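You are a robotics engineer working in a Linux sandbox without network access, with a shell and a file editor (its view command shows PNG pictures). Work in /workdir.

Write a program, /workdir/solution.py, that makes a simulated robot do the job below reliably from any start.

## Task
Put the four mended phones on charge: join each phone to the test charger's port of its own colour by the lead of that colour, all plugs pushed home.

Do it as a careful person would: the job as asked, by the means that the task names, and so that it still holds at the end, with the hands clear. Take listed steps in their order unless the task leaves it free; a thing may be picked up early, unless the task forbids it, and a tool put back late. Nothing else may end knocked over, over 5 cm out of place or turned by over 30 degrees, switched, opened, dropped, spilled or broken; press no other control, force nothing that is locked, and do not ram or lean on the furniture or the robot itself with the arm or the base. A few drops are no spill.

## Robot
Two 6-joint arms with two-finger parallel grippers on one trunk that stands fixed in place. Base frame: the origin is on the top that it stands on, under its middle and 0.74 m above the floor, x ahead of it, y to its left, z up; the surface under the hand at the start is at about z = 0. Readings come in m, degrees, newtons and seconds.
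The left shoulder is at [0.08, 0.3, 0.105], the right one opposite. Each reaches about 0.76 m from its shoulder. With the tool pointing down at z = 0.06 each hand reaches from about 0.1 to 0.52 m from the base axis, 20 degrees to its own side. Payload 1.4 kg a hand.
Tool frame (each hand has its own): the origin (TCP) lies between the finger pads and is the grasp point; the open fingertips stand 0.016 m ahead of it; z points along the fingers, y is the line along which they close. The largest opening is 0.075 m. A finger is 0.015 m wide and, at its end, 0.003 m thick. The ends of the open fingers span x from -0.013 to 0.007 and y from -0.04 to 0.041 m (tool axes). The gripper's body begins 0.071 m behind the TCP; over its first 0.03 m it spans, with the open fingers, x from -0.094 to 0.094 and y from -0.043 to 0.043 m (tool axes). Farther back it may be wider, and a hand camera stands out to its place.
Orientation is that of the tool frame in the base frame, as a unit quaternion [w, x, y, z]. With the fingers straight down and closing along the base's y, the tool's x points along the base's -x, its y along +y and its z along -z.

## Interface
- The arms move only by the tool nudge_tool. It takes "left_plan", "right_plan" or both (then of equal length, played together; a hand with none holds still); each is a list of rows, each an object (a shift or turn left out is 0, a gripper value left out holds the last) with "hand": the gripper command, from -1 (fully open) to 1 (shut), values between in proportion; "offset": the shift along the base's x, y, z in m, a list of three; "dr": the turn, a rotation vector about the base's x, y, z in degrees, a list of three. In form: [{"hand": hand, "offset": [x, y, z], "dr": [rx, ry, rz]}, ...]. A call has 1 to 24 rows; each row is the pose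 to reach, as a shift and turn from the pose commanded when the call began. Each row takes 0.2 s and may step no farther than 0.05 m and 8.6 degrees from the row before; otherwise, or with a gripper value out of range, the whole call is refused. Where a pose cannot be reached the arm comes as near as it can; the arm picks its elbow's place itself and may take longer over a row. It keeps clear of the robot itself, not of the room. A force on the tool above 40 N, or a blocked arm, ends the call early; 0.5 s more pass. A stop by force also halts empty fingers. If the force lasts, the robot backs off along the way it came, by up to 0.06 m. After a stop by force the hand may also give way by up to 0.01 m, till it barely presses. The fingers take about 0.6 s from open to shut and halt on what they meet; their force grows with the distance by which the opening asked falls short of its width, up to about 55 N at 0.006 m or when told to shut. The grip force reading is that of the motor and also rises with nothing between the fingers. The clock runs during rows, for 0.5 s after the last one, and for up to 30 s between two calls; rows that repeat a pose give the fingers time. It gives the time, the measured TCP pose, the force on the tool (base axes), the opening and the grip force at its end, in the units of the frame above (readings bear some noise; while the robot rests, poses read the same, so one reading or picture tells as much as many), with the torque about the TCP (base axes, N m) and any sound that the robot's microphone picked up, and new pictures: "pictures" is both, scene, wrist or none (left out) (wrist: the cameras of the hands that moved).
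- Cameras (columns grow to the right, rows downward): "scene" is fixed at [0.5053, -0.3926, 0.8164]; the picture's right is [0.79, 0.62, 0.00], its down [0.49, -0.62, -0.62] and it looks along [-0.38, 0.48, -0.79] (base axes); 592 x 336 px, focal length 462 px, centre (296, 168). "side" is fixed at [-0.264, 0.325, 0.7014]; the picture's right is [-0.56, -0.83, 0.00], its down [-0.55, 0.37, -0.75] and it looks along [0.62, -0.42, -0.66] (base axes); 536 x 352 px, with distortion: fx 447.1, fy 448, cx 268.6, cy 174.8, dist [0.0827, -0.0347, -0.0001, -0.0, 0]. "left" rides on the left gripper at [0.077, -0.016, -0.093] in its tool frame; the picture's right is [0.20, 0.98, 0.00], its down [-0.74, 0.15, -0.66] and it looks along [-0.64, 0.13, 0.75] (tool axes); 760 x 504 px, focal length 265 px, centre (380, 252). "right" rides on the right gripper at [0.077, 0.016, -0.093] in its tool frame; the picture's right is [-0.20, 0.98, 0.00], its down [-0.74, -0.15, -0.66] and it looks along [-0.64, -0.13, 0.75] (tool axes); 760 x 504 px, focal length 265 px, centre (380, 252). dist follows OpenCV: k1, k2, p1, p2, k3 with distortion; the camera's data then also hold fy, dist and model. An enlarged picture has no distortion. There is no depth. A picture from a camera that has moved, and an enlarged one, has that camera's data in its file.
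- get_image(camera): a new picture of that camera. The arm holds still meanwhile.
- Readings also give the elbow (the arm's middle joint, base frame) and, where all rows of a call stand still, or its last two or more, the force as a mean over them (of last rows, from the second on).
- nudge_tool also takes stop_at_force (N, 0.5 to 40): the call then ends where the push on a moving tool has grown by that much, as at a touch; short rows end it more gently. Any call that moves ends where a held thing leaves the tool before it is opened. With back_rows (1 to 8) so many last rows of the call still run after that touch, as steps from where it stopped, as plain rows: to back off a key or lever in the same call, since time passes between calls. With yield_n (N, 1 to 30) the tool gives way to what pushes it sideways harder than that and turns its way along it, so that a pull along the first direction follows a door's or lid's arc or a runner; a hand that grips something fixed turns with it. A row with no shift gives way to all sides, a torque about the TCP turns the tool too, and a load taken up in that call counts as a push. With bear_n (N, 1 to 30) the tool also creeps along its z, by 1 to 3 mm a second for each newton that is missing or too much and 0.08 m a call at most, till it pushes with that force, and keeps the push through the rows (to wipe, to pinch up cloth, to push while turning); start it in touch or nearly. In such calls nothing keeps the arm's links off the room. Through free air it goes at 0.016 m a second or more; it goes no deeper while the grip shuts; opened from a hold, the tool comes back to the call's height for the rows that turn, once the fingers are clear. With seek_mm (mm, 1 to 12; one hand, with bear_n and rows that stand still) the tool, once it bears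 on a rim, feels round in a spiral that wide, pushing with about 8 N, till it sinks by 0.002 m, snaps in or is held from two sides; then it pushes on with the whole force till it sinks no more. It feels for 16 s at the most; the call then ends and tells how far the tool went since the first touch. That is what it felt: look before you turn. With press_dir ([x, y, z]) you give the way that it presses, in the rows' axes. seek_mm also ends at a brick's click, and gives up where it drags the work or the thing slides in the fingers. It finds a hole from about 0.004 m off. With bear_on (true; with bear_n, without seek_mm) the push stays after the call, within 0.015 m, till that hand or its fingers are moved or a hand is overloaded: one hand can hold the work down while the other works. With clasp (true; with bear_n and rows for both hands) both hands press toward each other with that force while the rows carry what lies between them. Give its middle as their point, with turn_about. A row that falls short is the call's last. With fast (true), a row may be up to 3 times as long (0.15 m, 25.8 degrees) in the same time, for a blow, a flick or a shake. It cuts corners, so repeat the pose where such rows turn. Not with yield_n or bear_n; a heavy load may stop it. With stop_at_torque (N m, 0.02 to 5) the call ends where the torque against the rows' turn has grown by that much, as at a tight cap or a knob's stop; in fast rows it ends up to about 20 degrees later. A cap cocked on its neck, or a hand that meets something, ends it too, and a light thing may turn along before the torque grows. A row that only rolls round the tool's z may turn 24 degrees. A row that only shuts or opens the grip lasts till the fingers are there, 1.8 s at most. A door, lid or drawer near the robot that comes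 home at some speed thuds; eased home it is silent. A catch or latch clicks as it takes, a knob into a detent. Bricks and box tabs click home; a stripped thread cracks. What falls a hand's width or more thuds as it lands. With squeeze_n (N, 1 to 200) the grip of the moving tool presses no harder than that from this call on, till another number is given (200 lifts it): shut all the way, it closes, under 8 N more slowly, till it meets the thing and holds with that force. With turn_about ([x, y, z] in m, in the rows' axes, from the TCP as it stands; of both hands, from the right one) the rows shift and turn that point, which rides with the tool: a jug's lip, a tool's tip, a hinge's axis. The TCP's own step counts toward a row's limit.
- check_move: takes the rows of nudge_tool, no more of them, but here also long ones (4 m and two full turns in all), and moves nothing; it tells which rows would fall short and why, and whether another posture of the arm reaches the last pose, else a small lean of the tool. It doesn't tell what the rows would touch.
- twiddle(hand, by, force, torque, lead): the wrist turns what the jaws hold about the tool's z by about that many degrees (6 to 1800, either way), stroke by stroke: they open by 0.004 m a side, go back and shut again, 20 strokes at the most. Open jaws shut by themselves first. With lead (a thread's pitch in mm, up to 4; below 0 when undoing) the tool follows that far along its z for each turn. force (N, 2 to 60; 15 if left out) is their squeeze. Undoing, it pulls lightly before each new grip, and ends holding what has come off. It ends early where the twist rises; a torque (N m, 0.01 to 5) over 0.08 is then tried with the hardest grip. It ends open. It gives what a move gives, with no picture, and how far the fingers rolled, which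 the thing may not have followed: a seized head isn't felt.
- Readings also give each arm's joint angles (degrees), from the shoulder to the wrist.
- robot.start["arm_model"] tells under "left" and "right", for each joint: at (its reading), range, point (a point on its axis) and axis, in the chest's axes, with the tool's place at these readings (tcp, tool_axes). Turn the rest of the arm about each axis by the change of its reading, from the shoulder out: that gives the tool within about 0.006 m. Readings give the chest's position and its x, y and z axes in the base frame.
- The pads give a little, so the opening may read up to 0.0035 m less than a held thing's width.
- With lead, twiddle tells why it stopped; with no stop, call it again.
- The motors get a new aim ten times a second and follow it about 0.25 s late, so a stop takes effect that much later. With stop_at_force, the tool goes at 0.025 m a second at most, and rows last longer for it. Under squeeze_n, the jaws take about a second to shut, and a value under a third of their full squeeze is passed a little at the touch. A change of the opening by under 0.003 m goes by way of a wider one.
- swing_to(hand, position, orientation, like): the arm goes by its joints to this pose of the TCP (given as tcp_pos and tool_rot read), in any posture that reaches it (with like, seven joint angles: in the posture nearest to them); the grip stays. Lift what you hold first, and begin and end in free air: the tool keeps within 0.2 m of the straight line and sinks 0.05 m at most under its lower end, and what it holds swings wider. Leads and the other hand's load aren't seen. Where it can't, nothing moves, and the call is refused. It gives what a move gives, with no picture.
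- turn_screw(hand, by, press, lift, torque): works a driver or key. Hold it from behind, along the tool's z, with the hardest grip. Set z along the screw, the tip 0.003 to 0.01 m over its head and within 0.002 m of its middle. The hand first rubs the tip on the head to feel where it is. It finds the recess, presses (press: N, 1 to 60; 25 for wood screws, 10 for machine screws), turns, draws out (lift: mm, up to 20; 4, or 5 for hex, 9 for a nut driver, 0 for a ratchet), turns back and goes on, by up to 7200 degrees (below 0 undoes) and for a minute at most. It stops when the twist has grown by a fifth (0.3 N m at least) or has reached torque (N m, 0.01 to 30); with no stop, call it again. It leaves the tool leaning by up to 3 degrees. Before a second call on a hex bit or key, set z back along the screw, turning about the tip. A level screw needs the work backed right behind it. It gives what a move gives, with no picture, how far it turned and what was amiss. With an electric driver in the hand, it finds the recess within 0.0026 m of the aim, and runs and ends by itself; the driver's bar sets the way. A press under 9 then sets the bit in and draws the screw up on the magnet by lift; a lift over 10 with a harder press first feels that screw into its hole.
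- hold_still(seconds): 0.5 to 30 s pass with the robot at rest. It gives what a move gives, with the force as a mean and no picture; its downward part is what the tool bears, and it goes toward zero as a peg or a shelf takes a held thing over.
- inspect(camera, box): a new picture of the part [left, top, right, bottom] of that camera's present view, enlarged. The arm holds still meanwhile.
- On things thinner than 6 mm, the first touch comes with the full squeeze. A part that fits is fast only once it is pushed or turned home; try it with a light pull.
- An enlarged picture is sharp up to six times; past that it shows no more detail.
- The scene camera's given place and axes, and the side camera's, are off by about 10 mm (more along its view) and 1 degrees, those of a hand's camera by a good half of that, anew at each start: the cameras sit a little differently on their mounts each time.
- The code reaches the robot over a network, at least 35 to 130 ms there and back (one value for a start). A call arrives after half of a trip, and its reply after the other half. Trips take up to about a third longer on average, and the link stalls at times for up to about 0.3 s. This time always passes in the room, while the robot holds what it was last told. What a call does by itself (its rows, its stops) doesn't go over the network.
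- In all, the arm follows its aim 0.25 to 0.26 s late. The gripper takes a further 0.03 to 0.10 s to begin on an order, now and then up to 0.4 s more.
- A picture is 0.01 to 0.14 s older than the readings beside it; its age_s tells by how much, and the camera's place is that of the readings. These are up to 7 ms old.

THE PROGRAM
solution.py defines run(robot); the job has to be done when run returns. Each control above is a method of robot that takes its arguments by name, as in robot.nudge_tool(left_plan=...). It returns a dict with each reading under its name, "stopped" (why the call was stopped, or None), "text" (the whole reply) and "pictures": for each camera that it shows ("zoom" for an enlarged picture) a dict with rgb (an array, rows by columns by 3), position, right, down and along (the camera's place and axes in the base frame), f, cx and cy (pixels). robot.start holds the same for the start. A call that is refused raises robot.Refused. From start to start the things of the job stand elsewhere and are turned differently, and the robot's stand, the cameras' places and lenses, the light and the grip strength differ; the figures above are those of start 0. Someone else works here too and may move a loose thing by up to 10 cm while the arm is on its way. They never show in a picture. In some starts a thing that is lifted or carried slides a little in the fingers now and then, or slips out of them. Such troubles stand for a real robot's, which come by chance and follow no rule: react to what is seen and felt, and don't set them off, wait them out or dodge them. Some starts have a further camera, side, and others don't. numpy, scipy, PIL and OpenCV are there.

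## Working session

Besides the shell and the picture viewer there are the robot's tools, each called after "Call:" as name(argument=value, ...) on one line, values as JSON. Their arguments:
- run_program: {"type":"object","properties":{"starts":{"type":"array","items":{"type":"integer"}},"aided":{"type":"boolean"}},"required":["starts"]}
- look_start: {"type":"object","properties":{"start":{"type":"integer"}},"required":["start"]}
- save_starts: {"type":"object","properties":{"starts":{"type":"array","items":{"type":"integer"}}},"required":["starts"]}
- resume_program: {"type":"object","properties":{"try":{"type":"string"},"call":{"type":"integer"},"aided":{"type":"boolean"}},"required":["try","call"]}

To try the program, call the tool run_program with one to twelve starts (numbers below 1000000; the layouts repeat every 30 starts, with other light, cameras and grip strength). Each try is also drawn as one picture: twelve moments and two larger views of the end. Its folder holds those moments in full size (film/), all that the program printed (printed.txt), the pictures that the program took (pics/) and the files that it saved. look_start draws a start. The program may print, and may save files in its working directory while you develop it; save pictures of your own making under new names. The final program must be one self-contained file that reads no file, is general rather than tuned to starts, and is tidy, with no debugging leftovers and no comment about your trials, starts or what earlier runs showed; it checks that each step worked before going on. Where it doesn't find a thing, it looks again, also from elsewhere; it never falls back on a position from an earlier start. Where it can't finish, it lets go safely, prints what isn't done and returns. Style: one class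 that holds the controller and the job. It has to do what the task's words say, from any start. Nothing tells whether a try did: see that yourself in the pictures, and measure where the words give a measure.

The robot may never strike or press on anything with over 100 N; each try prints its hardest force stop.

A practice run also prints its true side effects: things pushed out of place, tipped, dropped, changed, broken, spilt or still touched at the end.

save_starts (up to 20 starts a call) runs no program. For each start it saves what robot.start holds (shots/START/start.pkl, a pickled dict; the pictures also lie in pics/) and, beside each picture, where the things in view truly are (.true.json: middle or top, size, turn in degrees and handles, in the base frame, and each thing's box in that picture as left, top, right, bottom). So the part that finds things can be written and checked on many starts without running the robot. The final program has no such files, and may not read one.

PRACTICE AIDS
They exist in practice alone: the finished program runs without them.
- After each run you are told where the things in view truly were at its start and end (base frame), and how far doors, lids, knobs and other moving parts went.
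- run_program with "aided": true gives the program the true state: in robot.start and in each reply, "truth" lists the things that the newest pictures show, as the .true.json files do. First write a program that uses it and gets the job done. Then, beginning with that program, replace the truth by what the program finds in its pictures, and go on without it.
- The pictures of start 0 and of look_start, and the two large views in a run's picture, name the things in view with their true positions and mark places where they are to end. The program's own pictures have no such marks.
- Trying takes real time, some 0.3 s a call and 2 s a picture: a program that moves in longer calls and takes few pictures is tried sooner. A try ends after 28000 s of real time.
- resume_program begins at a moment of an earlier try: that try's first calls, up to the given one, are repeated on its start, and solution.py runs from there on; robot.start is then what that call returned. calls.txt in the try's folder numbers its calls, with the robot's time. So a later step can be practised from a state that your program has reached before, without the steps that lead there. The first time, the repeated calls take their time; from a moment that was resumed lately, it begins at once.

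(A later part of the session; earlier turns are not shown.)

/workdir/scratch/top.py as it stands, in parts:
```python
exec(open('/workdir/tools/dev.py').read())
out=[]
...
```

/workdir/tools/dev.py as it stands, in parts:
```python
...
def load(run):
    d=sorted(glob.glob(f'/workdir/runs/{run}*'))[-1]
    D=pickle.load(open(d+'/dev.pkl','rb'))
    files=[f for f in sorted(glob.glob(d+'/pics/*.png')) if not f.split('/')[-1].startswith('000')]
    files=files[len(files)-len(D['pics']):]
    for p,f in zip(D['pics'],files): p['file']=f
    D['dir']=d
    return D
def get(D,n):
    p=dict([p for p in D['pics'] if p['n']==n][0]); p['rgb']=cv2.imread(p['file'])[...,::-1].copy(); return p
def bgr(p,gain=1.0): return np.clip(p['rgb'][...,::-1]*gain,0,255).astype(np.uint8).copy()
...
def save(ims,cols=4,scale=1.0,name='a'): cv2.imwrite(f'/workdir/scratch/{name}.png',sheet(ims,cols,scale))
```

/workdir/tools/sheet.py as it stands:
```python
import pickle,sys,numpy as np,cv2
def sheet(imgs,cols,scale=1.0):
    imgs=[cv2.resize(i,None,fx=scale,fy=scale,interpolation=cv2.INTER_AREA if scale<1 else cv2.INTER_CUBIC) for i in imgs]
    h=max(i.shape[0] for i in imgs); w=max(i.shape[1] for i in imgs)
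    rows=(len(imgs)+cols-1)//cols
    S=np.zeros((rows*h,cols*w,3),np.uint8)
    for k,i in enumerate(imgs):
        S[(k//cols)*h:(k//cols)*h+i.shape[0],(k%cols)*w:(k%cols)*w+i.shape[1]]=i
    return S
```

```bash
cd /workdir && grep -v "^left_\|^right_\|^chest" runs/014_start0/printed.txt | cut -c1-200 | head -70; python3 - <<'EOF'
exec(open('/workdir/tools/dev.py').read())
D=load('014'); out=[]
for p in D['pics']:
    if p['n']>24:
        im=bgr(get(D,p['n'])); cv2.putText(im,str(p['n']),(5,30),0,1,(255,255,255),2); out.append(im)
save(out,4,0.6)
EOF
```

```text
[3|2] fingers left [0.15 0.66 0.19] [ 0.02 78.5   0.01]
[20|14] fingers right [-19.82   5.3   33.15] [-9.55 76.91 -6.81]
[22|16] fingers right [5.86 0.12 9.73] [ 0.84 78.69  0.64]
[30|24] calib 32 [ 0.52  0.6  -1.29 -0.77 -0.25  2.71] [-3.24 -0.03  1.75] [ 1.5   0.27 -1.24 -1.46 -0.51  1.01] [-5.35 -3.57  3.48] 
 row 0.3936852046629883 -0.4293475360700875 {('blue', 'narrow'): [392.8, -67.5, 31.4], ('blue', 'wide'): [393.3, 3.3, 31.4], ('green', 'narrow'): [396.0, 266.3, 30.6], ('green', 'wide'): [394.1, 73.9,
 rms [0.84 0.63 1.35 0.83 0.92 0.49]
MARK survey 24
[36|26]    sees ('green', 'wide') 0.83 0.0 [358.91 -67.12   4.1 ] [0. 0. 0.]
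[36|26]    sees ('green', 'narrow') 0.81 0.0 [ 355.45 -136.75    4.  ] [ 0. -0. -9.]
[36|26]    sees ('yellow', 'narrow') 0.89 0.0 [290.9  116.59   3.92] [  0.  -0. -36.]
[36|26]    sees ('yellow', 'wide') 0.88 0.0 [258.15  61.29   3.99] [  0.  -0. -27.]
[36|26]    sees ('blue', 'narrow') 0.85 0.0 [276.45 -26.31   4.11] [  0.  -0. -18.]
[40|28]    sees ('green', 'narrow') 0.9 0.0 [ 363.29 -134.49    4.22] [0. 0. 0.]
[40|28]    sees ('green', 'wide') 0.89 0.0 [366.88 -63.77   4.  ] [0. 0. 0.]
[40|28]    sees ('blue', 'narrow') 0.93 0.0 [257.76 -87.85   4.13] [  0.  -0. -18.]
[40|28]    sees ('blue', 'wide') 0.88 0.0 [280.63 -21.04   4.09] [  0.  -0. -18.]
[47|31]    sees ('red', 'wide') 0.93 0.0 [284.95 196.07   3.88] [  0.   0. -27.]
[47|31]    sees ('red', 'narrow') 0.92 0.0 [320.59 255.82   3.78] [  0.   0. -27.]
[47|31]    sees ('green', 'wide') 0.92 0.0 [364.32 -63.22   4.2 ] [0. 0. 0.]
[47|31]    sees ('yellow', 'narrow') 0.92 0.0 [295.36 128.57   4.34] [  0.   0. -27.]
[50|33]    sees ('red', 'wide') 0.92 0.0 [283.92 199.35   4.6 ] [  0.   0. -27.]
[50|33]    sees ('red', 'narrow') 0.92 0.0 [317.69 259.2    5.25] [  0.   0. -27.]
[50|33]    sees ('green', 'wide') 0.9 0.0 [362.11 -56.96   4.36] [ 0.  0. -9.]
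[50|33]    sees ('yellow', 'wide') 0.91 0.0 [258.56  71.39   4.23] [  0.   0. -27.]
[50|33]    sees ('blue', 'wide') 0.84 0.0 [276.44 -17.64   3.98] [  0.   0. -18.]
MARK yellow narrow 33
[54|35]    sees ('red', 'wide') 0.93 0.0 [284.8  195.81   4.05] [  0.   0. -27.]
[54|35]    sees ('red', 'narrow') 0.84 0.0 [318.68 256.31   4.24] [  0.   0. -27.]
[54|35]    sees ('green', 'wide') 0.91 0.0 [363.17 -62.96   4.3 ] [0. 0. 0.]
[54|35]    sees ('green', 'narrow') 0.91 0.0 [ 358.82 -132.9     4.51] [0. 0. 0.]
[54|35]    sees ('yellow', 'wide') 0.93 0.0 [259.11  67.34   4.31] [  0.   0. -27.]
[54|35]    sees ('yellow', 'narrow') 0.92 0.0 [295.18 128.47   4.56] [  0.   0. -27.]
[54|35]    sees ('blue', 'wide') 0.89 0.0 [276.69 -22.5    4.1 ] [  0.  -0. -18.]
[54|35] PLUG ('yellow', 'narrow') ['left'] ['right']
[58|37]   close narrow 0.93 (np.float64(0.78), '[298.28 126.14   4.01] [ -1.55  -0.77 -31.11]', np.float64(0.0))
[62|39]   close narrow 0.91 (np.float64(0.88), '[298.97 126.57   3.07] [ -1.32   0.35 -30.6 ]', np.float64(0.0))
[62|39]   down [-2.93 -0.49 -0.36] [ 2.99 -0.42 -0.96] [ 0.35 -0.58  0.52]
[64|40]   width 0.0111
[70|42]   width 0.0111
[77|47]    sees ('red', 'wide') 0.92 0.0 [285.66 197.46   2.95] [  0.   0. -27.]
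[77|47]    sees ('red', 'narrow') 0.69 0.0 [314.07 261.     3.31] [ -0.   0. 144.]
[77|47]    sees ('green', 'narrow') 0.93 0.0 [ 360.86 -132.81    4.54] [0. 0. 0.]
[77|47]    sees ('green', 'wide') 0.9 0.0 [365.44 -62.46   4.08] [0. 0. 0.]
[77|47]    sees ('yellow', 'wide') 0.94 0.0 [290.8   29.8    4.28] [-0.  0.  9.]
[77|47]    sees ('yellow', 'narrow') 0.93 0.0 [304.64  54.98   4.52] [ 0.  0. -9.]
[77|47]    sees ('blue', 'wide') 0.86 0.0 [277.83 -21.18   3.97] [  0.   0. -18.]
[77|47] PLUG ('yellow', 'narrow') ['left', 'right'] ['right']
[86|50]   close narrow 0.94 (np.float64(0.92), '[305.86  56.2    6.13] [ -0.63   0.34 -10.55]', np.float64(0.0))
[90|52]   close narrow 0.89 (np.float64(0.84), '[308.05  56.24   5.45] [ -0.47   1.02 -11.01]', np.float64(0.0))
[90|52]   down [-0.96 -0.56  1.67] [ 0.46 -0.63 -1.99] [-0.24 -0.92 -0.14]
[92|53]   width 0.0112
[98|55]   width 0.0112
[98|56]   held (np.float64(0.13), '[0.6  0.02 1.16] [ -0.01 -10.49   0.  ]')
[98|56]   port 31 (np.float64(1.0), '[ 9.78 -3.02 -6.77] [ 0.25  0.1  -0.15]')
[105|59]   sight 18 [-9.46 -1.94 -6.  ] [-0.31  0.81  0.06]
[108|61]   sight 21 [-5.11 -0.58 -1.07] [-0.32  0.15  0.07]
[110|63]   sight 22 [-3.44 -0.16  0.41] [-0.12  0.09  0.19]
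[113|64]   press 9.0 [ 2.05 -0.25 -0.49] [ 0.33 -0.05 -0.15] []
[114|65]   press 14.0 [ 3.46  0.52 -0.5 ] [ 0.42 -0.18 -0.14] []
[116|66]   press 19.0 [ 4.79  1.1  -0.56] [ 0.49 -0.32 -0.14] []
[118|67] SEND stopped in row 7 (right hand): the arm was blocked; the commanded pose is now the measured one clock: 118.3
right joints allow a turn about the tool's z of: [90.0, -150.0]
stops so far: 1
stopped in row 7 (right hand): the arm was blocked; the commanded pose is now the measured one
Traceback (most recent call last):
  File "solution.py", line 1120, in run
    try: experiment(job)
         ~~~~~~~~~~^^^^^
  File "solution.py", line 1128, in experiment
    job.plug_in(name)
```

View /workdir/scratch/a.png

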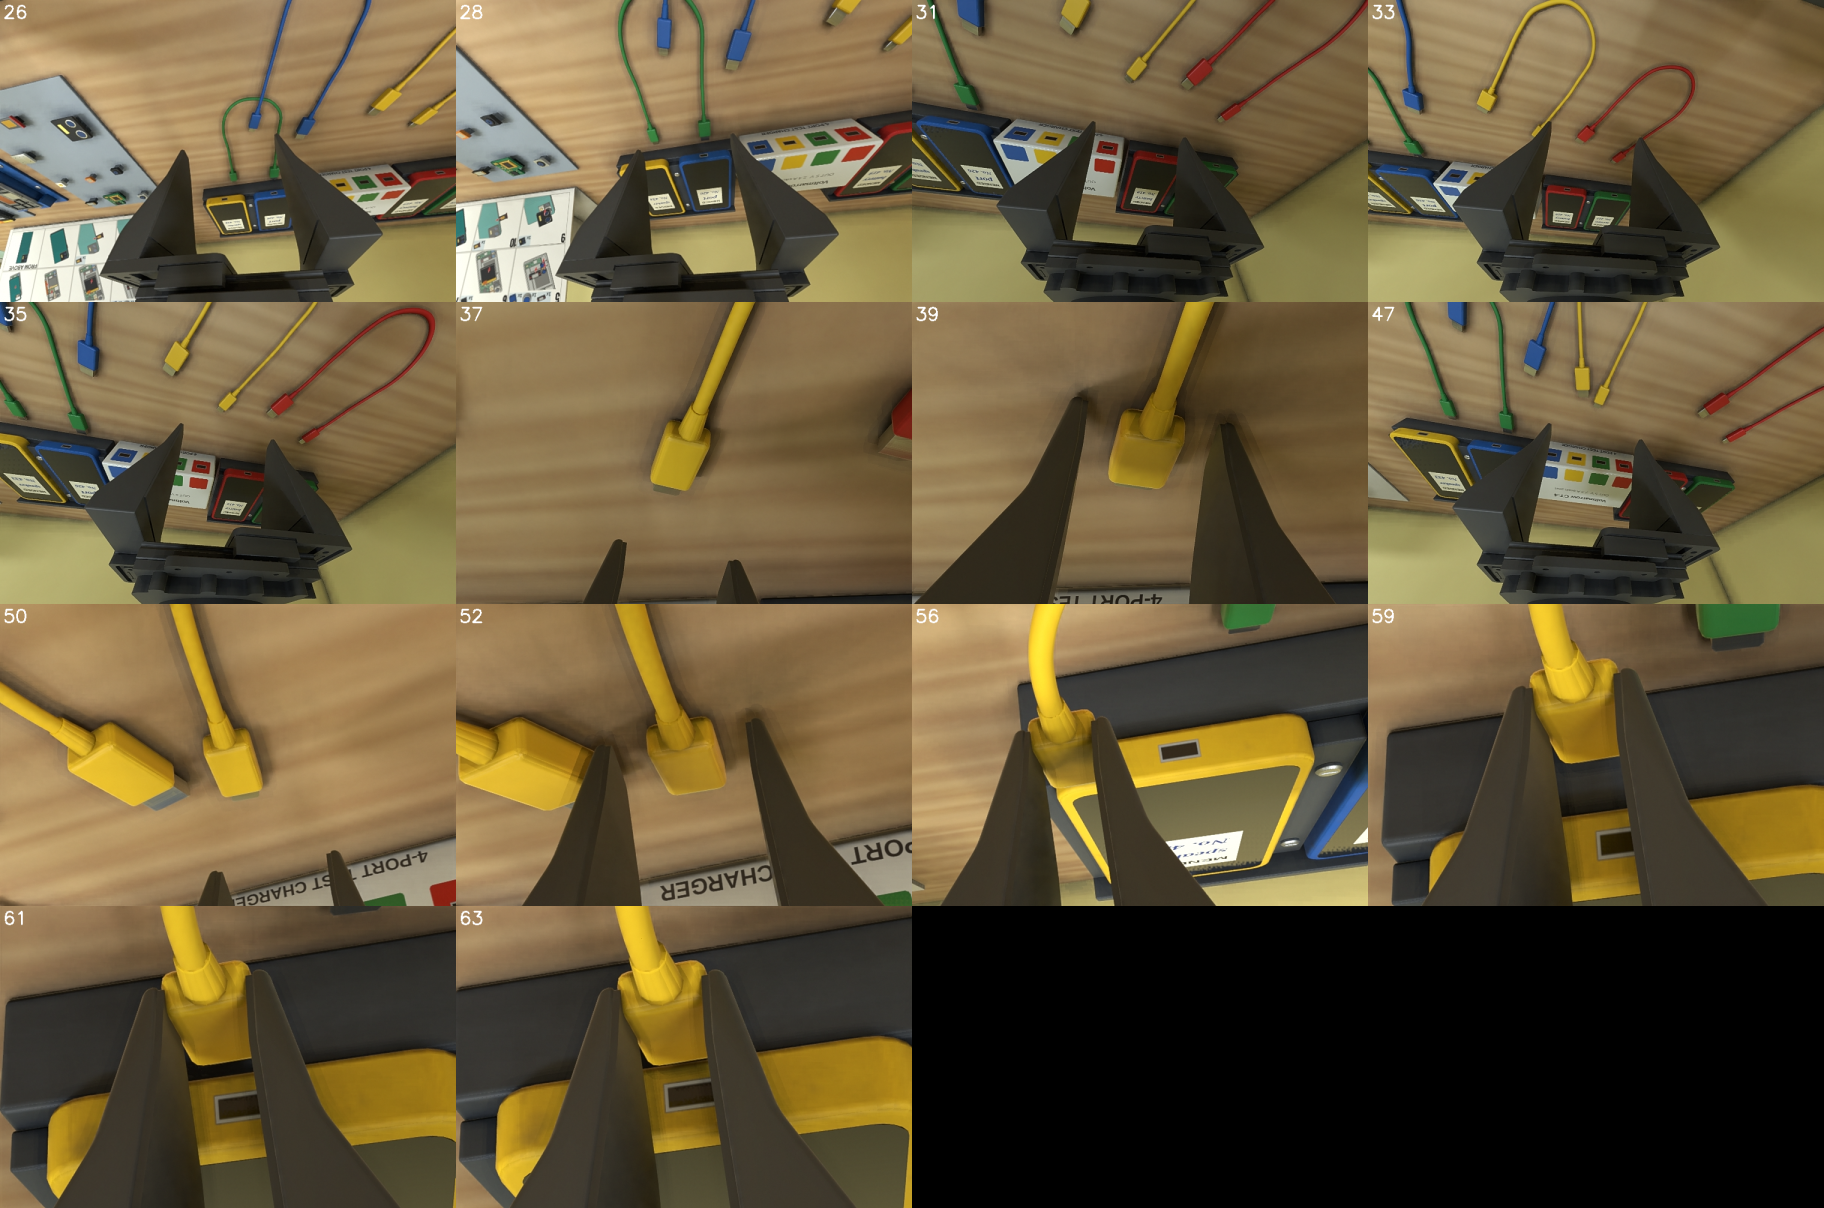

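```bash
cd /workdir; ls; ls src scratch tools runs; cat mk.sh; cat src/a_geom.py
```

```text
__pycache__
mk.sh
pics
runs
scratch
shots
solution.py
src
start0
tools
runs:
002_start1
004_start0
005_start0
006_start0
007_start0
008_start0
008_start1
009_start0
009_start1
010_start0
011_start0
012_start0
013_start0
014_start0

scratch:
a.png
b.png
ba.py
ba2.py
bl.py
e1.py
e2.py
e3.py
e4.py
e5.py
lay.py
p2.py
p3.py
p4.py
p5.py
pf.py
reach.py
t1.py
t2.py
t3.py
t4.py
top.py

src:
a_geom.py
b_vision.py
c_arm.py
d_job.py
z_dev.py

tools:
dev.py
plib.py
plot.py
sheet.py
show.py
v0.py
#!/bin/bash
cd /workdir; cat src/[a-y]_*.py src/z_dev.py "$@" > solution.py; python3 -m py_compile solution.py; date
"""Put four phones on charge: each lead joins the phone and the charger port of its own colour.

The hand cameras find the ports and the plugs. Each plug is picked up, measured in the hand,
lined up with its port by sight, pushed home and checked.
"""
import cv2
import numpy as np
from scipy.ndimage import map_coordinates
from scipy.optimize import least_squares

HANDS = ("left", "right")
COLOURS = ("red", "green", "yellow", "blue")
KINDS = ("wide", "narrow")

# Sizes of the parts, m. A plug's frame lies in the middle of its body, x towards its metal tip.
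BODY = {"wide": np.array([0.0240, 0.0160, 0.0080]), "narrow": np.array([0.0210, 0.0120, 0.0070])}
BODY_RADIUS = 0.002
SHELL = {"wide": 0.010, "narrow": 0.007}
SLOT = {"wide": np.array([0.01395, 0.00635]), "narrow": np.array([0.01025, 0.0044])}  # mid-rim
RIM = 0.00067
PORT_HEIGHT = 0.031

# The hand. TIP is the rear corner of the finger ends in the tool frame.
TIP = np.array([0.0047, 0.0, 0.0185])
TIP_INSET = 0.0017
FULL_OPENING = 0.075
TILT = 25.0
GRIP_DEPTH = 0.005  # from the rear of a plug's body to TIP
CARRY_HEIGHT = 0.062
JOINTS = [0, 1, 3, 4, 5, 6]
DEADBAND = np.radians([0.45, 1.2, 1.0, 0.7, 0.85, 0.65])
STIFFNESS = np.array([80.0, 80.0, 80.0, 10.0, 10.0, 10.0])  # N m / rad
CORNERS = np.array([[a, b, c] for a in (-1, 1) for b in (-1, 1) for c in (-1, 1)], float)


# ---------------------------------------------------------------- geometry

def rot(vector):
    return cv2.Rodrigues(np.asarray(vector, float))[0]


def rotvec(matrix):
    skew = np.array([matrix[2, 1] - matrix[1, 2], matrix[0, 2] - matrix[2, 0], matrix[1, 0] - matrix[0, 1]]) / 2
    sine, cosine = np.linalg.norm(skew), (np.trace(matrix) - 1) / 2
    if sine < 1e-6:
        return skew if cosine > 0 else cv2.Rodrigues(np.ascontiguousarray(matrix))[0].ravel()
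    return skew / sine * np.arctan2(sine, cosine)


def frame(position=(0, 0, 0), axes=np.eye(3)):
    pose = np.eye(4)
    pose[:3, :3], pose[:3, 3] = axes, position
    return pose


def inv(pose):
    return frame(-pose[:3, :3].T @ pose[:3, 3], pose[:3, :3].T)


def apply(pose, points):
    return np.asarray(points) @ pose[:3, :3].T + pose[:3, 3]


def unit(vectors):
    return vectors / (np.linalg.norm(vectors, axis=-1, keepdims=True) + 1e-12)


def square_up(matrix):
    u, _, vt = np.linalg.svd(matrix)
    return u @ vt


def quaternion_matrix(quaternion):
    w, v = quaternion[0], np.array(quaternion[1:], float)
    return rot(unit(v) * 2 * np.arctan2(np.linalg.norm(v), w))


def heading(pose):
    return np.arctan2(pose[1, 0], pose[0, 0])


def level(position, yaw):
    return frame(position, rot([0, 0, yaw]))


def hand_axes(yaw, tilt):
    """Tool axes with the camera looking along yaw (rad) and the fingers leaning ahead by tilt (deg)."""
    return rot([0, 0, yaw]) @ rot([0, -np.radians(tilt), 0]) @ np.diag([-1.0, 1.0, -1.0])


def pitch(pose):
    return -np.arcsin(pose[2, 0])


def unrolled(pose):
    return frame(pose[:3, 3], rot([0, 0, heading(pose)]) @ rot([0, pitch(pose), 0]))


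def raised(pose, height):
    """The pose, lifted to at least this height."""
    return frame([0, 0, max(0.0, height - pose[2, 3])]) @ pose


def grip_pose(kind, tilt=TILT):
    """The tool in the frame of a plug that it grips."""
    axes = hand_axes(0, tilt)
    return frame(np.array([GRIP_DEPTH - BODY[kind][0] / 2, 0, -BODY[kind][2] / 2]) - axes @ TIP, axes)


def nose_of(kind):
    """The end of a plug's metal tip, in the plug's frame."""
    return frame([BODY[kind][0] / 2 + SHELL[kind], 0, 0])


def between(a, b, share):
    turn = rot(rotvec(b[:3, :3] @ a[:3, :3].T) * share)
    return frame(a[:3, 3] + (b[:3, 3] - a[:3, 3]) * share, turn @ a[:3, :3])


def gap(a, b):
    """Distance (m) and angle (deg) between two poses."""
    return np.linalg.norm(a[:3, 3] - b[:3, 3]), np.degrees(np.linalg.norm(rotvec(a[:3, :3] @ b[:3, :3].T)))


def forward(chain, q, jacobian=False):
    """Tool pose at joint angles q, and on request its Jacobian."""
    turn, shift, axes, points = np.eye(3), np.zeros(3), [], []
    for axis, point, angle in zip(chain["axes"], chain["points"], q - chain["home"]):
        axes.append(turn @ axis)
        points.append(turn @ point + shift)
        step = rot(axis * angle)
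        shift = shift + turn @ (point - step @ point)
        turn = turn @ step
    pose = frame(shift, turn) @ chain["tool"]
    if not jacobian:
        return pose
    axes = np.array(axes)
    return pose, np.vstack([np.cross(axes, pose[:3, 3] - np.array(points)).T, axes.T])


def inverse(chain, pose, q):
    """Joint angles near q that reach the pose, or None."""
    q = np.array(q, float)
    for _ in range(40):
        now, jac = forward(chain, q, True)
        error = np.r_[pose[:3, 3] - now[:3, 3], rotvec(pose[:3, :3] @ now[:3, :3].T)]
        if np.abs(error).max() < 1e-6:
            return q
        step = np.linalg.solve(jac.T @ jac + 1e-7 * np.eye(6), jac.T @ error)
        q += step * min(1.0, 0.4 / np.abs(step).max())
    return None
```

```bash
cd /workdir; cat src/b_vision.py
```

```text
# ---------------------------------------------------------------- pictures

def rays(pic, pixels):
    """Unit rays, in the camera's frame, through pixels."""
    flat = (np.atleast_2d(pixels) + 0.5 - [pic["cx"], pic["cy"]]) / pic["f"]
    return unit(np.c_[flat, np.ones(len(flat))])


def project(pic, points):
    points = np.asarray(points)
    return points[..., :2] / np.maximum(points[..., 2:], 1e-3) * pic["f"] + [pic["cx"] - 0.5, pic["cy"] - 0.5]


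def sample(image, pixels):
    where = [pixels[..., 1], pixels[..., 0]]
    if image.ndim == 2:
        return map_coordinates(image, where, order=1, mode="nearest")
    return np.stack([map_coordinates(image[..., c], where, order=1, mode="nearest") for c in range(3)], -1)


def in_picture(pic, pixels, margin=3):
    height, width = pic["rgb"].shape[:2]
    u, v = pixels[..., 0], pixels[..., 1]
    return (u > margin) & (v > margin) & (u < width - 1 - margin) & (v < height - 1 - margin)


def smooth(pic):
    if "smooth" not in pic:
        pic["smooth"] = cv2.GaussianBlur(pic["rgb"].astype(np.float32), (0, 0), 0.7)
    return pic["smooth"]


def likeness(rgb, colour):
    """How much of a colour each pixel shows: about 1 on a lead, below 0.5 on wood and greys."""
    r, g, b = rgb[..., 0], rgb[..., 1], rgb[..., 2]
    top = np.maximum(rgb.max(-1), 25)
    if colour == "red":
        return (r - np.maximum(g, b)) / top / 0.55 - 0.22
    if colour == "green":
        return (g - np.maximum(r, b)) / top / 0.55 + 0.15
    if colour == "blue":
        return (np.minimum(b - r, 2.2 * (b - g))) / top / 0.7
    return (np.minimum(r, g) - b) / top / 0.32 - 0.9


def colour_map(pic, colour):
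    if colour not in pic:
        pic[colour] = likeness(smooth(pic), colour)
    return pic[colour]


def finger_mask(pic):
    """Dark grey pixels."""
    rgb = smooth(pic)
    top = rgb.max(-1)
    return (top < 115) & (top - rgb.min(-1) < 8 + 0.27 * top)


def find_slots(pic):
    """Dark four-sided holes in coloured faces: a list of (colour, middle pixel, area in px)."""
    found = []
    grey = smooth(pic).mean(-1)
    for colour in COLOURS:
        mask = (colour_map(pic, colour) > 0.55).astype(np.uint8)
        outlines, tree = cv2.findContours(mask, cv2.RETR_CCOMP, cv2.CHAIN_APPROX_NONE)
        for outline, links in zip(outlines, tree[0] if outlines else []):
            area = cv2.contourArea(outline)
            if links[3] < 0 or area < 60 or area < 0.8 * cv2.contourArea(cv2.convexHull(outline)):
                continue
            middle = outline[:, 0].mean(0)
            if sample(grey, middle[None])[0] < 110:
                found.append((colour, middle, area))
    return found


def slot_outline(kind):
    """Points along the middle of a port's rim, and their outward normals, in the port's frame."""
    points, normals = [], []
    half = SLOT[kind] / 2
    for axis, count in ((1, 20), (0, 8)):
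        for sign in (-1, 1):
            for along in np.linspace(-1, 1, count) * (half[1 - axis] - 0.0007):
                point, normal = np.zeros(3), np.zeros(3)
                point[1 + axis], point[2 - axis], normal[1 + axis] = sign * half[axis], along, sign
                points.append(point)
                normals.append(normal)
    return np.array(points), np.array(normals)


def rim_points(pic, colour, kind, port, reach):
    """Where the bright rim shows, within reach (m) of where a port pose puts it.

    Gives the model points, the pixels found for them and the rim's normals in the picture.
    """
    points, normals = slot_outline(kind)
    steps = np.linspace(-reach, reach, 41)

    def across(offsets):
        return project(pic, apply(port, points[:, None] + offsets[..., None] * normals[:, None]))

    white = smooth(pic).min(-1)
    side = max(1.1 * RIM, 3.0 * port[2, 3] / pic["f"])
    inner, outer = across(steps[None] - side), across(steps[None] + side)
    ridge = sample(white, across(steps[None])) - np.maximum(sample(white, inner), sample(white, outer))
    hole, face = sample(smooth(pic), inner), sample(colour_map(pic, colour), outer)
    ridge[(face < 0.45) | (hole.max(-1) > 150) | (likeness(hole, colour) > face - 0.25)] = 0
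    best = ridge.argmax(1)
    fine = steps[best][:, None] + np.linspace(-side, side, 21)
    profile = sample(white, across(fine))
    floor = np.maximum(profile[:, 0], profile[:, -1])[:, None]
    weight = np.maximum(profile - floor - 0.25 * (profile.max(1, keepdims=True) - floor), 0)
    offsets = (weight * fine).sum(1, keepdims=True) / (weight.sum(1, keepdims=True) + 1e-9)
    pixels = across(offsets)[:, 0]
    tangent = unit(project(pic, apply(port, points + 1e-4 * np.cross(normals, [1, 0, 0])))
                   - project(pic, apply(port, points)))
    strength = ridge.max(1)
    good = (strength > max(8, 0.3 * np.percentile(strength, 90))) & (weight.sum(1) > 0) & in_picture(pic, pixels)
    return points[good], pixels[good], np.c_[-tangent[:, 1], tangent[:, 0]][good]


def moved(pose, change):
    """The pose shifted by change[:3] and turned about its origin by change[3:], both in its own axes."""
    return pose @ frame(change[:3], rot(change[3:]))


def fit_port(pic, colour, kind, guess, spread, turn=1.0, reach=0.002):
    """Pose of a port in the camera's frame (x into the port), or None.

    The guess is trusted to spread (m) along the line of sight and to turn (deg).
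    """
    sight = guess[:3, :3].T @ unit(guess[:3, 3])
    change = np.zeros(6)
    for reach in (reach, reach / 2, 0.0005):
        points, pixels, normals = rim_points(pic, colour, kind, moved(guess, change), reach)
        if len(points) < 12:
            return None

        def misfit(x):
            off = ((project(pic, apply(moved(guess, x), points)) - pixels) * normals).sum(1)
            pull = np.r_[x[:3] / 0.01, x[:3] @ sight / spread, x[3:] / np.radians(turn)]
            return np.r_[np.sign(off) * np.sqrt(np.log1p((off / 0.7) ** 2)), pull]

        change = least_squares(misfit, change, x_scale=[0.001] * 3 + [0.01] * 3, method="lm").x
    pose = moved(guess, change)
    good = np.abs(((project(pic, apply(pose, points)) - pixels) * normals).sum(1)) < 1.2
    ends = np.abs(points[:, 1]) > SLOT[kind][0] / 2 - 1e-6
    if (good & ends).sum() < 3 or (good & ~ends).sum() < 8:
        return None
    return {"pose": pose, "share": good.sum() / 56, "points": points[good], "pixels": pixels[good],
            "normals": normals[good]}


def outline_points(pic, colour):
    """Sub-pixel edge points of a colour's patches, with their outward normals."""
    if (colour, "edge") not in pic:
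        mask = (colour_map(pic, colour) > 0.5).astype(np.uint8)
        points, normals = [np.zeros((0, 2))], [np.zeros((0, 2))]
        lag, stride = (4, 3) if pic["f"] > 600 else (2, 1)
        for outline in cv2.findContours(mask, cv2.RETR_LIST, cv2.CHAIN_APPROX_NONE)[0]:
            if len(outline) > 20:
                chain = outline[:, 0].astype(float)
                tangent = unit(np.roll(chain, -lag, 0) - np.roll(chain, lag, 0))
                points.append(chain[::stride])
                normals.append(np.c_[-tangent[:, 1], tangent[:, 0]][::stride])
        points, normals = np.vstack(points), np.vstack(normals)
        steps = np.arange(-lag + 0.5, lag + 1.01, 0.5)
        profile = sample(smooth(pic), points[:, None] + steps[:, None] * normals[:, None])
        chroma = profile - 0.75 * profile.mean(-1, keepdims=True)
        jump = unit(chroma[:, -1] - chroma[:, 0])
        slope = np.maximum((np.diff(chroma, axis=1) * jump[:, None]).sum(-1), 0) ** 2
        points = points + normals * ((slope * (steps[1:] - 0.25)).sum(1) / (slope.sum(1) + 1e-9))[:, None]
        keep = in_picture(pic, points)
        pic[colour, "edge"] = points[keep], normals[keep]
    return pic[colour, "edge"]


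def outline_distance(directions, plug, kind):
    """How far rays pass outside a plug body's outline, m; below 0 inside."""
    along = unit(plug[:3, 3])
    right = unit(np.cross([0, 1, 0], along))
    view = np.array([right, np.cross(along, right), along])
    corners = apply(plug, CORNERS * (BODY[kind] / 2 - BODY_RADIUS)) @ view.T
    directions = directions @ view.T
    flat = corners[:, :2] / corners[:, 2:]
    first = cv2.convexHull((flat * 1000).astype(np.float32), returnPoints=False).ravel()
    second = np.roll(first, -1)
    edge = flat[second] - flat[first]
    offset = (directions[:, :2] / directions[:, 2:])[:, None] - flat[first]
    share = np.clip((offset * edge).sum(2) / (edge * edge).sum(1), 0, 1)
    distance = np.linalg.norm(offset - share[..., None] * edge, axis=2)
    nearest, rows = distance.argmin(1), np.arange(len(directions))
    inside = (edge[:, 0] * offset[..., 1] - edge[:, 1] * offset[..., 0] > 0).all(1)
    share = share[rows, nearest]
    depth = (1 - share) * corners[first[nearest], 2] + share * corners[second[nearest], 2]
    return np.where(inside, -1, 1) * distance[rows, nearest] * depth - BODY_RADIUS


def body_outline(pic, plug, kind):
    """A plug body's outline in the picture, as a polygon."""
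    ball = unit(np.array([[a, b, c] for a in range(-2, 3) for b in range(-2, 3) for c in range(-2, 3)], float))
    surface = (CORNERS * (BODY[kind] / 2 - BODY_RADIUS))[:, None] + BODY_RADIUS * ball
    return cv2.convexHull(project(pic, apply(plug, surface.reshape(-1, 3))).astype(np.float32))[:, 0]


def fit_plug(pic, colour, kind, guess, spread, gate=0.003, hidden=None, ends_only=False):
    """Pose of a plug in the camera's frame from its outline, or None.

    spread: how far the guess may be off along (m) and about (deg) the plug's own axes.
    hidden: a mask of things in front, whose edges are not the plug's.
    ends_only: go by its front and rear edge alone, as the fingers cover its sides.
    """
    points, normals = outline_points(pic, colour)
    near = rays(pic, points) @ unit(guess[:3, 3]) > np.cos((0.016 + gate) / np.linalg.norm(guess[:3, 3]))
    if hidden is not None:
        near &= sample(hidden.astype(np.float32), points + 4 * normals) < 0.5
    if ends_only:
        across = unit(np.diff(project(pic, apply(guess, [[0, 0, 0], [0, 0.001, 0]])), axis=0)[0])
        near &= np.abs(normals @ across) < 0.3
    points, normals = points[near], normals[near]
    if len(points) < 20:
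        return None
    sight, beside = rays(pic, points), rays(pic, points + normals)
    pixel = np.linalg.norm(beside - sight, axis=1) * np.linalg.norm(guess[:3, 3])
    spread = np.r_[spread[:3], np.radians(spread[3:])]
    finest = max(0.00012, 0.45 * np.median(pixel))
    change = np.zeros(6)
    for gate in np.geomspace(gate, 3 * finest, 5):
        pose = moved(guess, change)
        distance = outline_distance(sight, pose, kind)
        use = (np.abs(distance) < gate) & (outline_distance(beside, pose, kind) - distance > 0.8 * pixel)
        if use.sum() < 14:
            return None

        def misfit(x):
            off = outline_distance(sight[use], moved(guess, x), kind) / (gate / 3)
            return np.r_[np.sign(off) * np.sqrt(np.log1p(off ** 2) * 60 / max(use.sum(), 60)), x / spread]

        change = least_squares(misfit, change, x_scale=[0.001] * 3 + [0.05] * 3, method="lm", max_nfev=60).x
    pose = moved(guess, change)
    good = use & (np.abs(outline_distance(sight, pose, kind)) < 1.5 * finest)
    length = cv2.arcLength(body_outline(pic, pose, kind), True)
    return {"pose": pose, "share": good.sum() * (3.3 if pic["f"] > 600 else 1.1) / length, "pixels": points[good],
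            "strain": np.linalg.norm(change / spread)}



def match_plug(pic, colour, place, turns, kinds, slack=0.007, hidden=None):
    """The plug that best explains a coloured patch near a place: (score, kind, pose in the camera's frame).

    turns: the axes, in the camera's frame, that the plug may have.
    """
    cell, half = 0.0005, 48
    reach = half + int(slack / cell)
    along = unit(place)
    right = unit(np.cross([0, 1, 0], along))
    view = np.array([right, np.cross(along, right)])
    grid = np.arange(-reach, reach + 1) * cell
    pixels = project(pic, place + grid[None, :, None] * view[0] + grid[:, None, None] * view[1])
    patch = np.clip((sample(colour_map(pic, colour), pixels) - 0.5) * 5, -1, 1) * in_picture(pic, pixels)
    if hidden is not None:
        patch *= 1 - sample(hidden.astype(np.float32), pixels)
    best = (-1.0, None, None)
    for kind in kinds:
        for axes in turns:
            def flat(points):
                return np.round((np.asarray(points) @ axes.T @ view.T / cell + half) * 16).astype(np.int32)

            hull = cv2.convexHull(flat(CORNERS * (BODY[kind] / 2 - BODY_RADIUS)))
            tail = flat([[-BODY[kind][0] / 2 - 0.001, 0, 0], [-BODY[kind][0] / 2 - 0.008, 0, 0]])
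            mould = np.zeros((2 * half + 1,) * 2, np.float32)
            cv2.polylines(mould, [hull], True, -1, int(2 * (BODY_RADIUS + 0.003) / cell), shift=4)
            cv2.polylines(mould, [tail], False, 0, int(0.008 / cell), shift=4)
            cv2.polylines(mould, [tail], False, 2, int(0.003 / cell), shift=4)
            cv2.polylines(mould, [hull], True, 1, int(2 * BODY_RADIUS / cell), shift=4)
            cv2.fillConvexPoly(mould, hull, 1, shift=4)
            scores = cv2.matchTemplate(patch.astype(np.float32), mould, cv2.TM_CCORR) / np.abs(mould).sum()
            _, score, _, corner = cv2.minMaxLoc(scores)
            if score > best[0]:
                best = (score, kind, frame(place + (np.array(corner) - reach + half) * cell @ view, axes))
    return best


def thick_patches(pic, colour, hidden):
    """Places on the table where a colour shows broader than a cable."""
    x, y = np.meshgrid(np.arange(0.05, 0.50, 0.001), np.arange(-0.50, 0.55, 0.001))
    table = np.stack([x, y, np.full_like(x, 0.004)], -1)
    points = apply(inv(pic["pose"]), table)
    pixels = project(pic, points)
    seen = in_picture(pic, pixels) & (points[..., 2] > 0.03)
    seen &= np.linalg.norm(table - pic["pose"][:3, 3], axis=-1) < 2.2 * pic["pose"][2, 3]
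    mask = np.zeros(x.shape, np.uint8)
    mask[seen] = sample(colour_map(pic, colour) * ~hidden, pixels[seen]) > 0.5
    mask = cv2.morphologyEx(mask, cv2.MORPH_OPEN, cv2.getStructuringElement(cv2.MORPH_ELLIPSE, (7, 7)))
    count, labels, stats, _ = cv2.connectedComponentsWithStats(mask)
    places = []
    for k in range(1, count):
        if 60 < stats[k, 4] < 2500:
            cells = table[labels == k]
            long = np.linalg.svd(cells - cells.mean(0), full_matrices=False)[2][0]
            ends = (-0.012, 0, 0.012) if stats[k, 4] > 700 else (0,)
            places += [cells.mean(0) + long * end for end in ends]
    return places


def match_port(pic, colour, kind, guess, cover, reach=0.004):
    """A partly hidden port, sought in the plane of its face: (pose, length of rim seen in m), or None.

    cover: the outline, in the picture, of the plug in front of it.
    """
    cell = 0.0001
    half = np.round(SLOT[kind] / 2 / cell).astype(int)
    side, span = int(round(RIM / cell)) + 1, int(reach / cell)
    y, z = np.meshgrid(*[np.arange(-n - span - side, n + span + side + 1) * cell for n in half])
    pixels = project(pic, apply(guess, np.stack([0 * y, y, z], -1)))
    mask = np.zeros(pic["rgb"].shape[:2], np.uint8)
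    cv2.fillConvexPoly(mask, np.round(cover).astype(np.int32), 1)
    clear = sample(cv2.dilate(mask, np.ones((7, 7), np.uint8)), pixels) == 0
    rgb = sample(smooth(pic), pixels)
    white, top, face = np.log(rgb.min(-1) + 12), rgb.max(-1), likeness(rgb, colour)
    total = 0
    for axis in (0, 1):
        for sign in (-1, 1):
            def beside(image, way):
                return np.roll(image, -way * sign * side, 1 - axis)

            ridge = np.clip((white - np.maximum(beside(white, 1), beside(white, -1))) / 0.5, 0, 1)
            ridge *= clear & (beside(face, 1) > 0.4) & ((beside(top, -1) < 0.8 * beside(top, 1)) | ~beside(clear, -1))
            line = np.zeros(2 * (half[::-1] + side) + 1, np.float32)
            index = [slice(side, -side)] * 2
            index[1 - axis] = side + half[axis] * (1 + sign)
            line[tuple(index)] = cell * (1 if axis else 2)
            total = total + cv2.matchTemplate(ridge.astype(np.float32), line, cv2.TM_CCORR)
    if total.max() < 0.002:
        return None
    weight = np.maximum(total - 0.93 * total.max(), 0)
    labels = cv2.connectedComponents((weight > 0).astype(np.uint8))[1]
    weight *= labels == labels.flat[total.argmax()]
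    shift = (np.indices(total.shape) * weight).sum((1, 2)) / weight.sum() - span
    return guess @ frame([0, shift[1] * cell, shift[0] * cell]), total.max()


def crowding(pic, colour, kind, plug):
    """Share of a plug, and of the room that the fingers need beside it, that other cables take up."""
    length, width, height = BODY[kind]
    x, y, z = np.meshgrid(np.arange(-length / 2, length / 2 - 0.003, 0.001),
                          np.arange(-width / 2 - 0.009, width / 2 + 0.0095, 0.001), [0.002 - height / 2, height / 2])
    pixels = project(pic, apply(plug, np.stack([x, y, z], -1).reshape(-1, 3)))
    pixels = pixels[in_picture(pic, pixels)]
    margin = 1.5 + 0.0008 * pic["f"] / plug[2, 3]
    outline = body_outline(pic, plug, kind)
    beside = np.array([cv2.pointPolygonTest(outline, tuple(pixel), True) < -margin for pixel in pixels], bool)
    beside &= np.linalg.norm(pixels - project(pic, apply(plug, [-length / 2 - 0.005, 0, 0])), axis=1) > 4 * margin
    taken = beside & (sample(colour_map(pic, colour), pixels) > 0.55)
    for other in set(COLOURS) - {colour}:
        taken |= sample(colour_map(pic, other), pixels) > 0.55
    return taken.sum() / x.size
```

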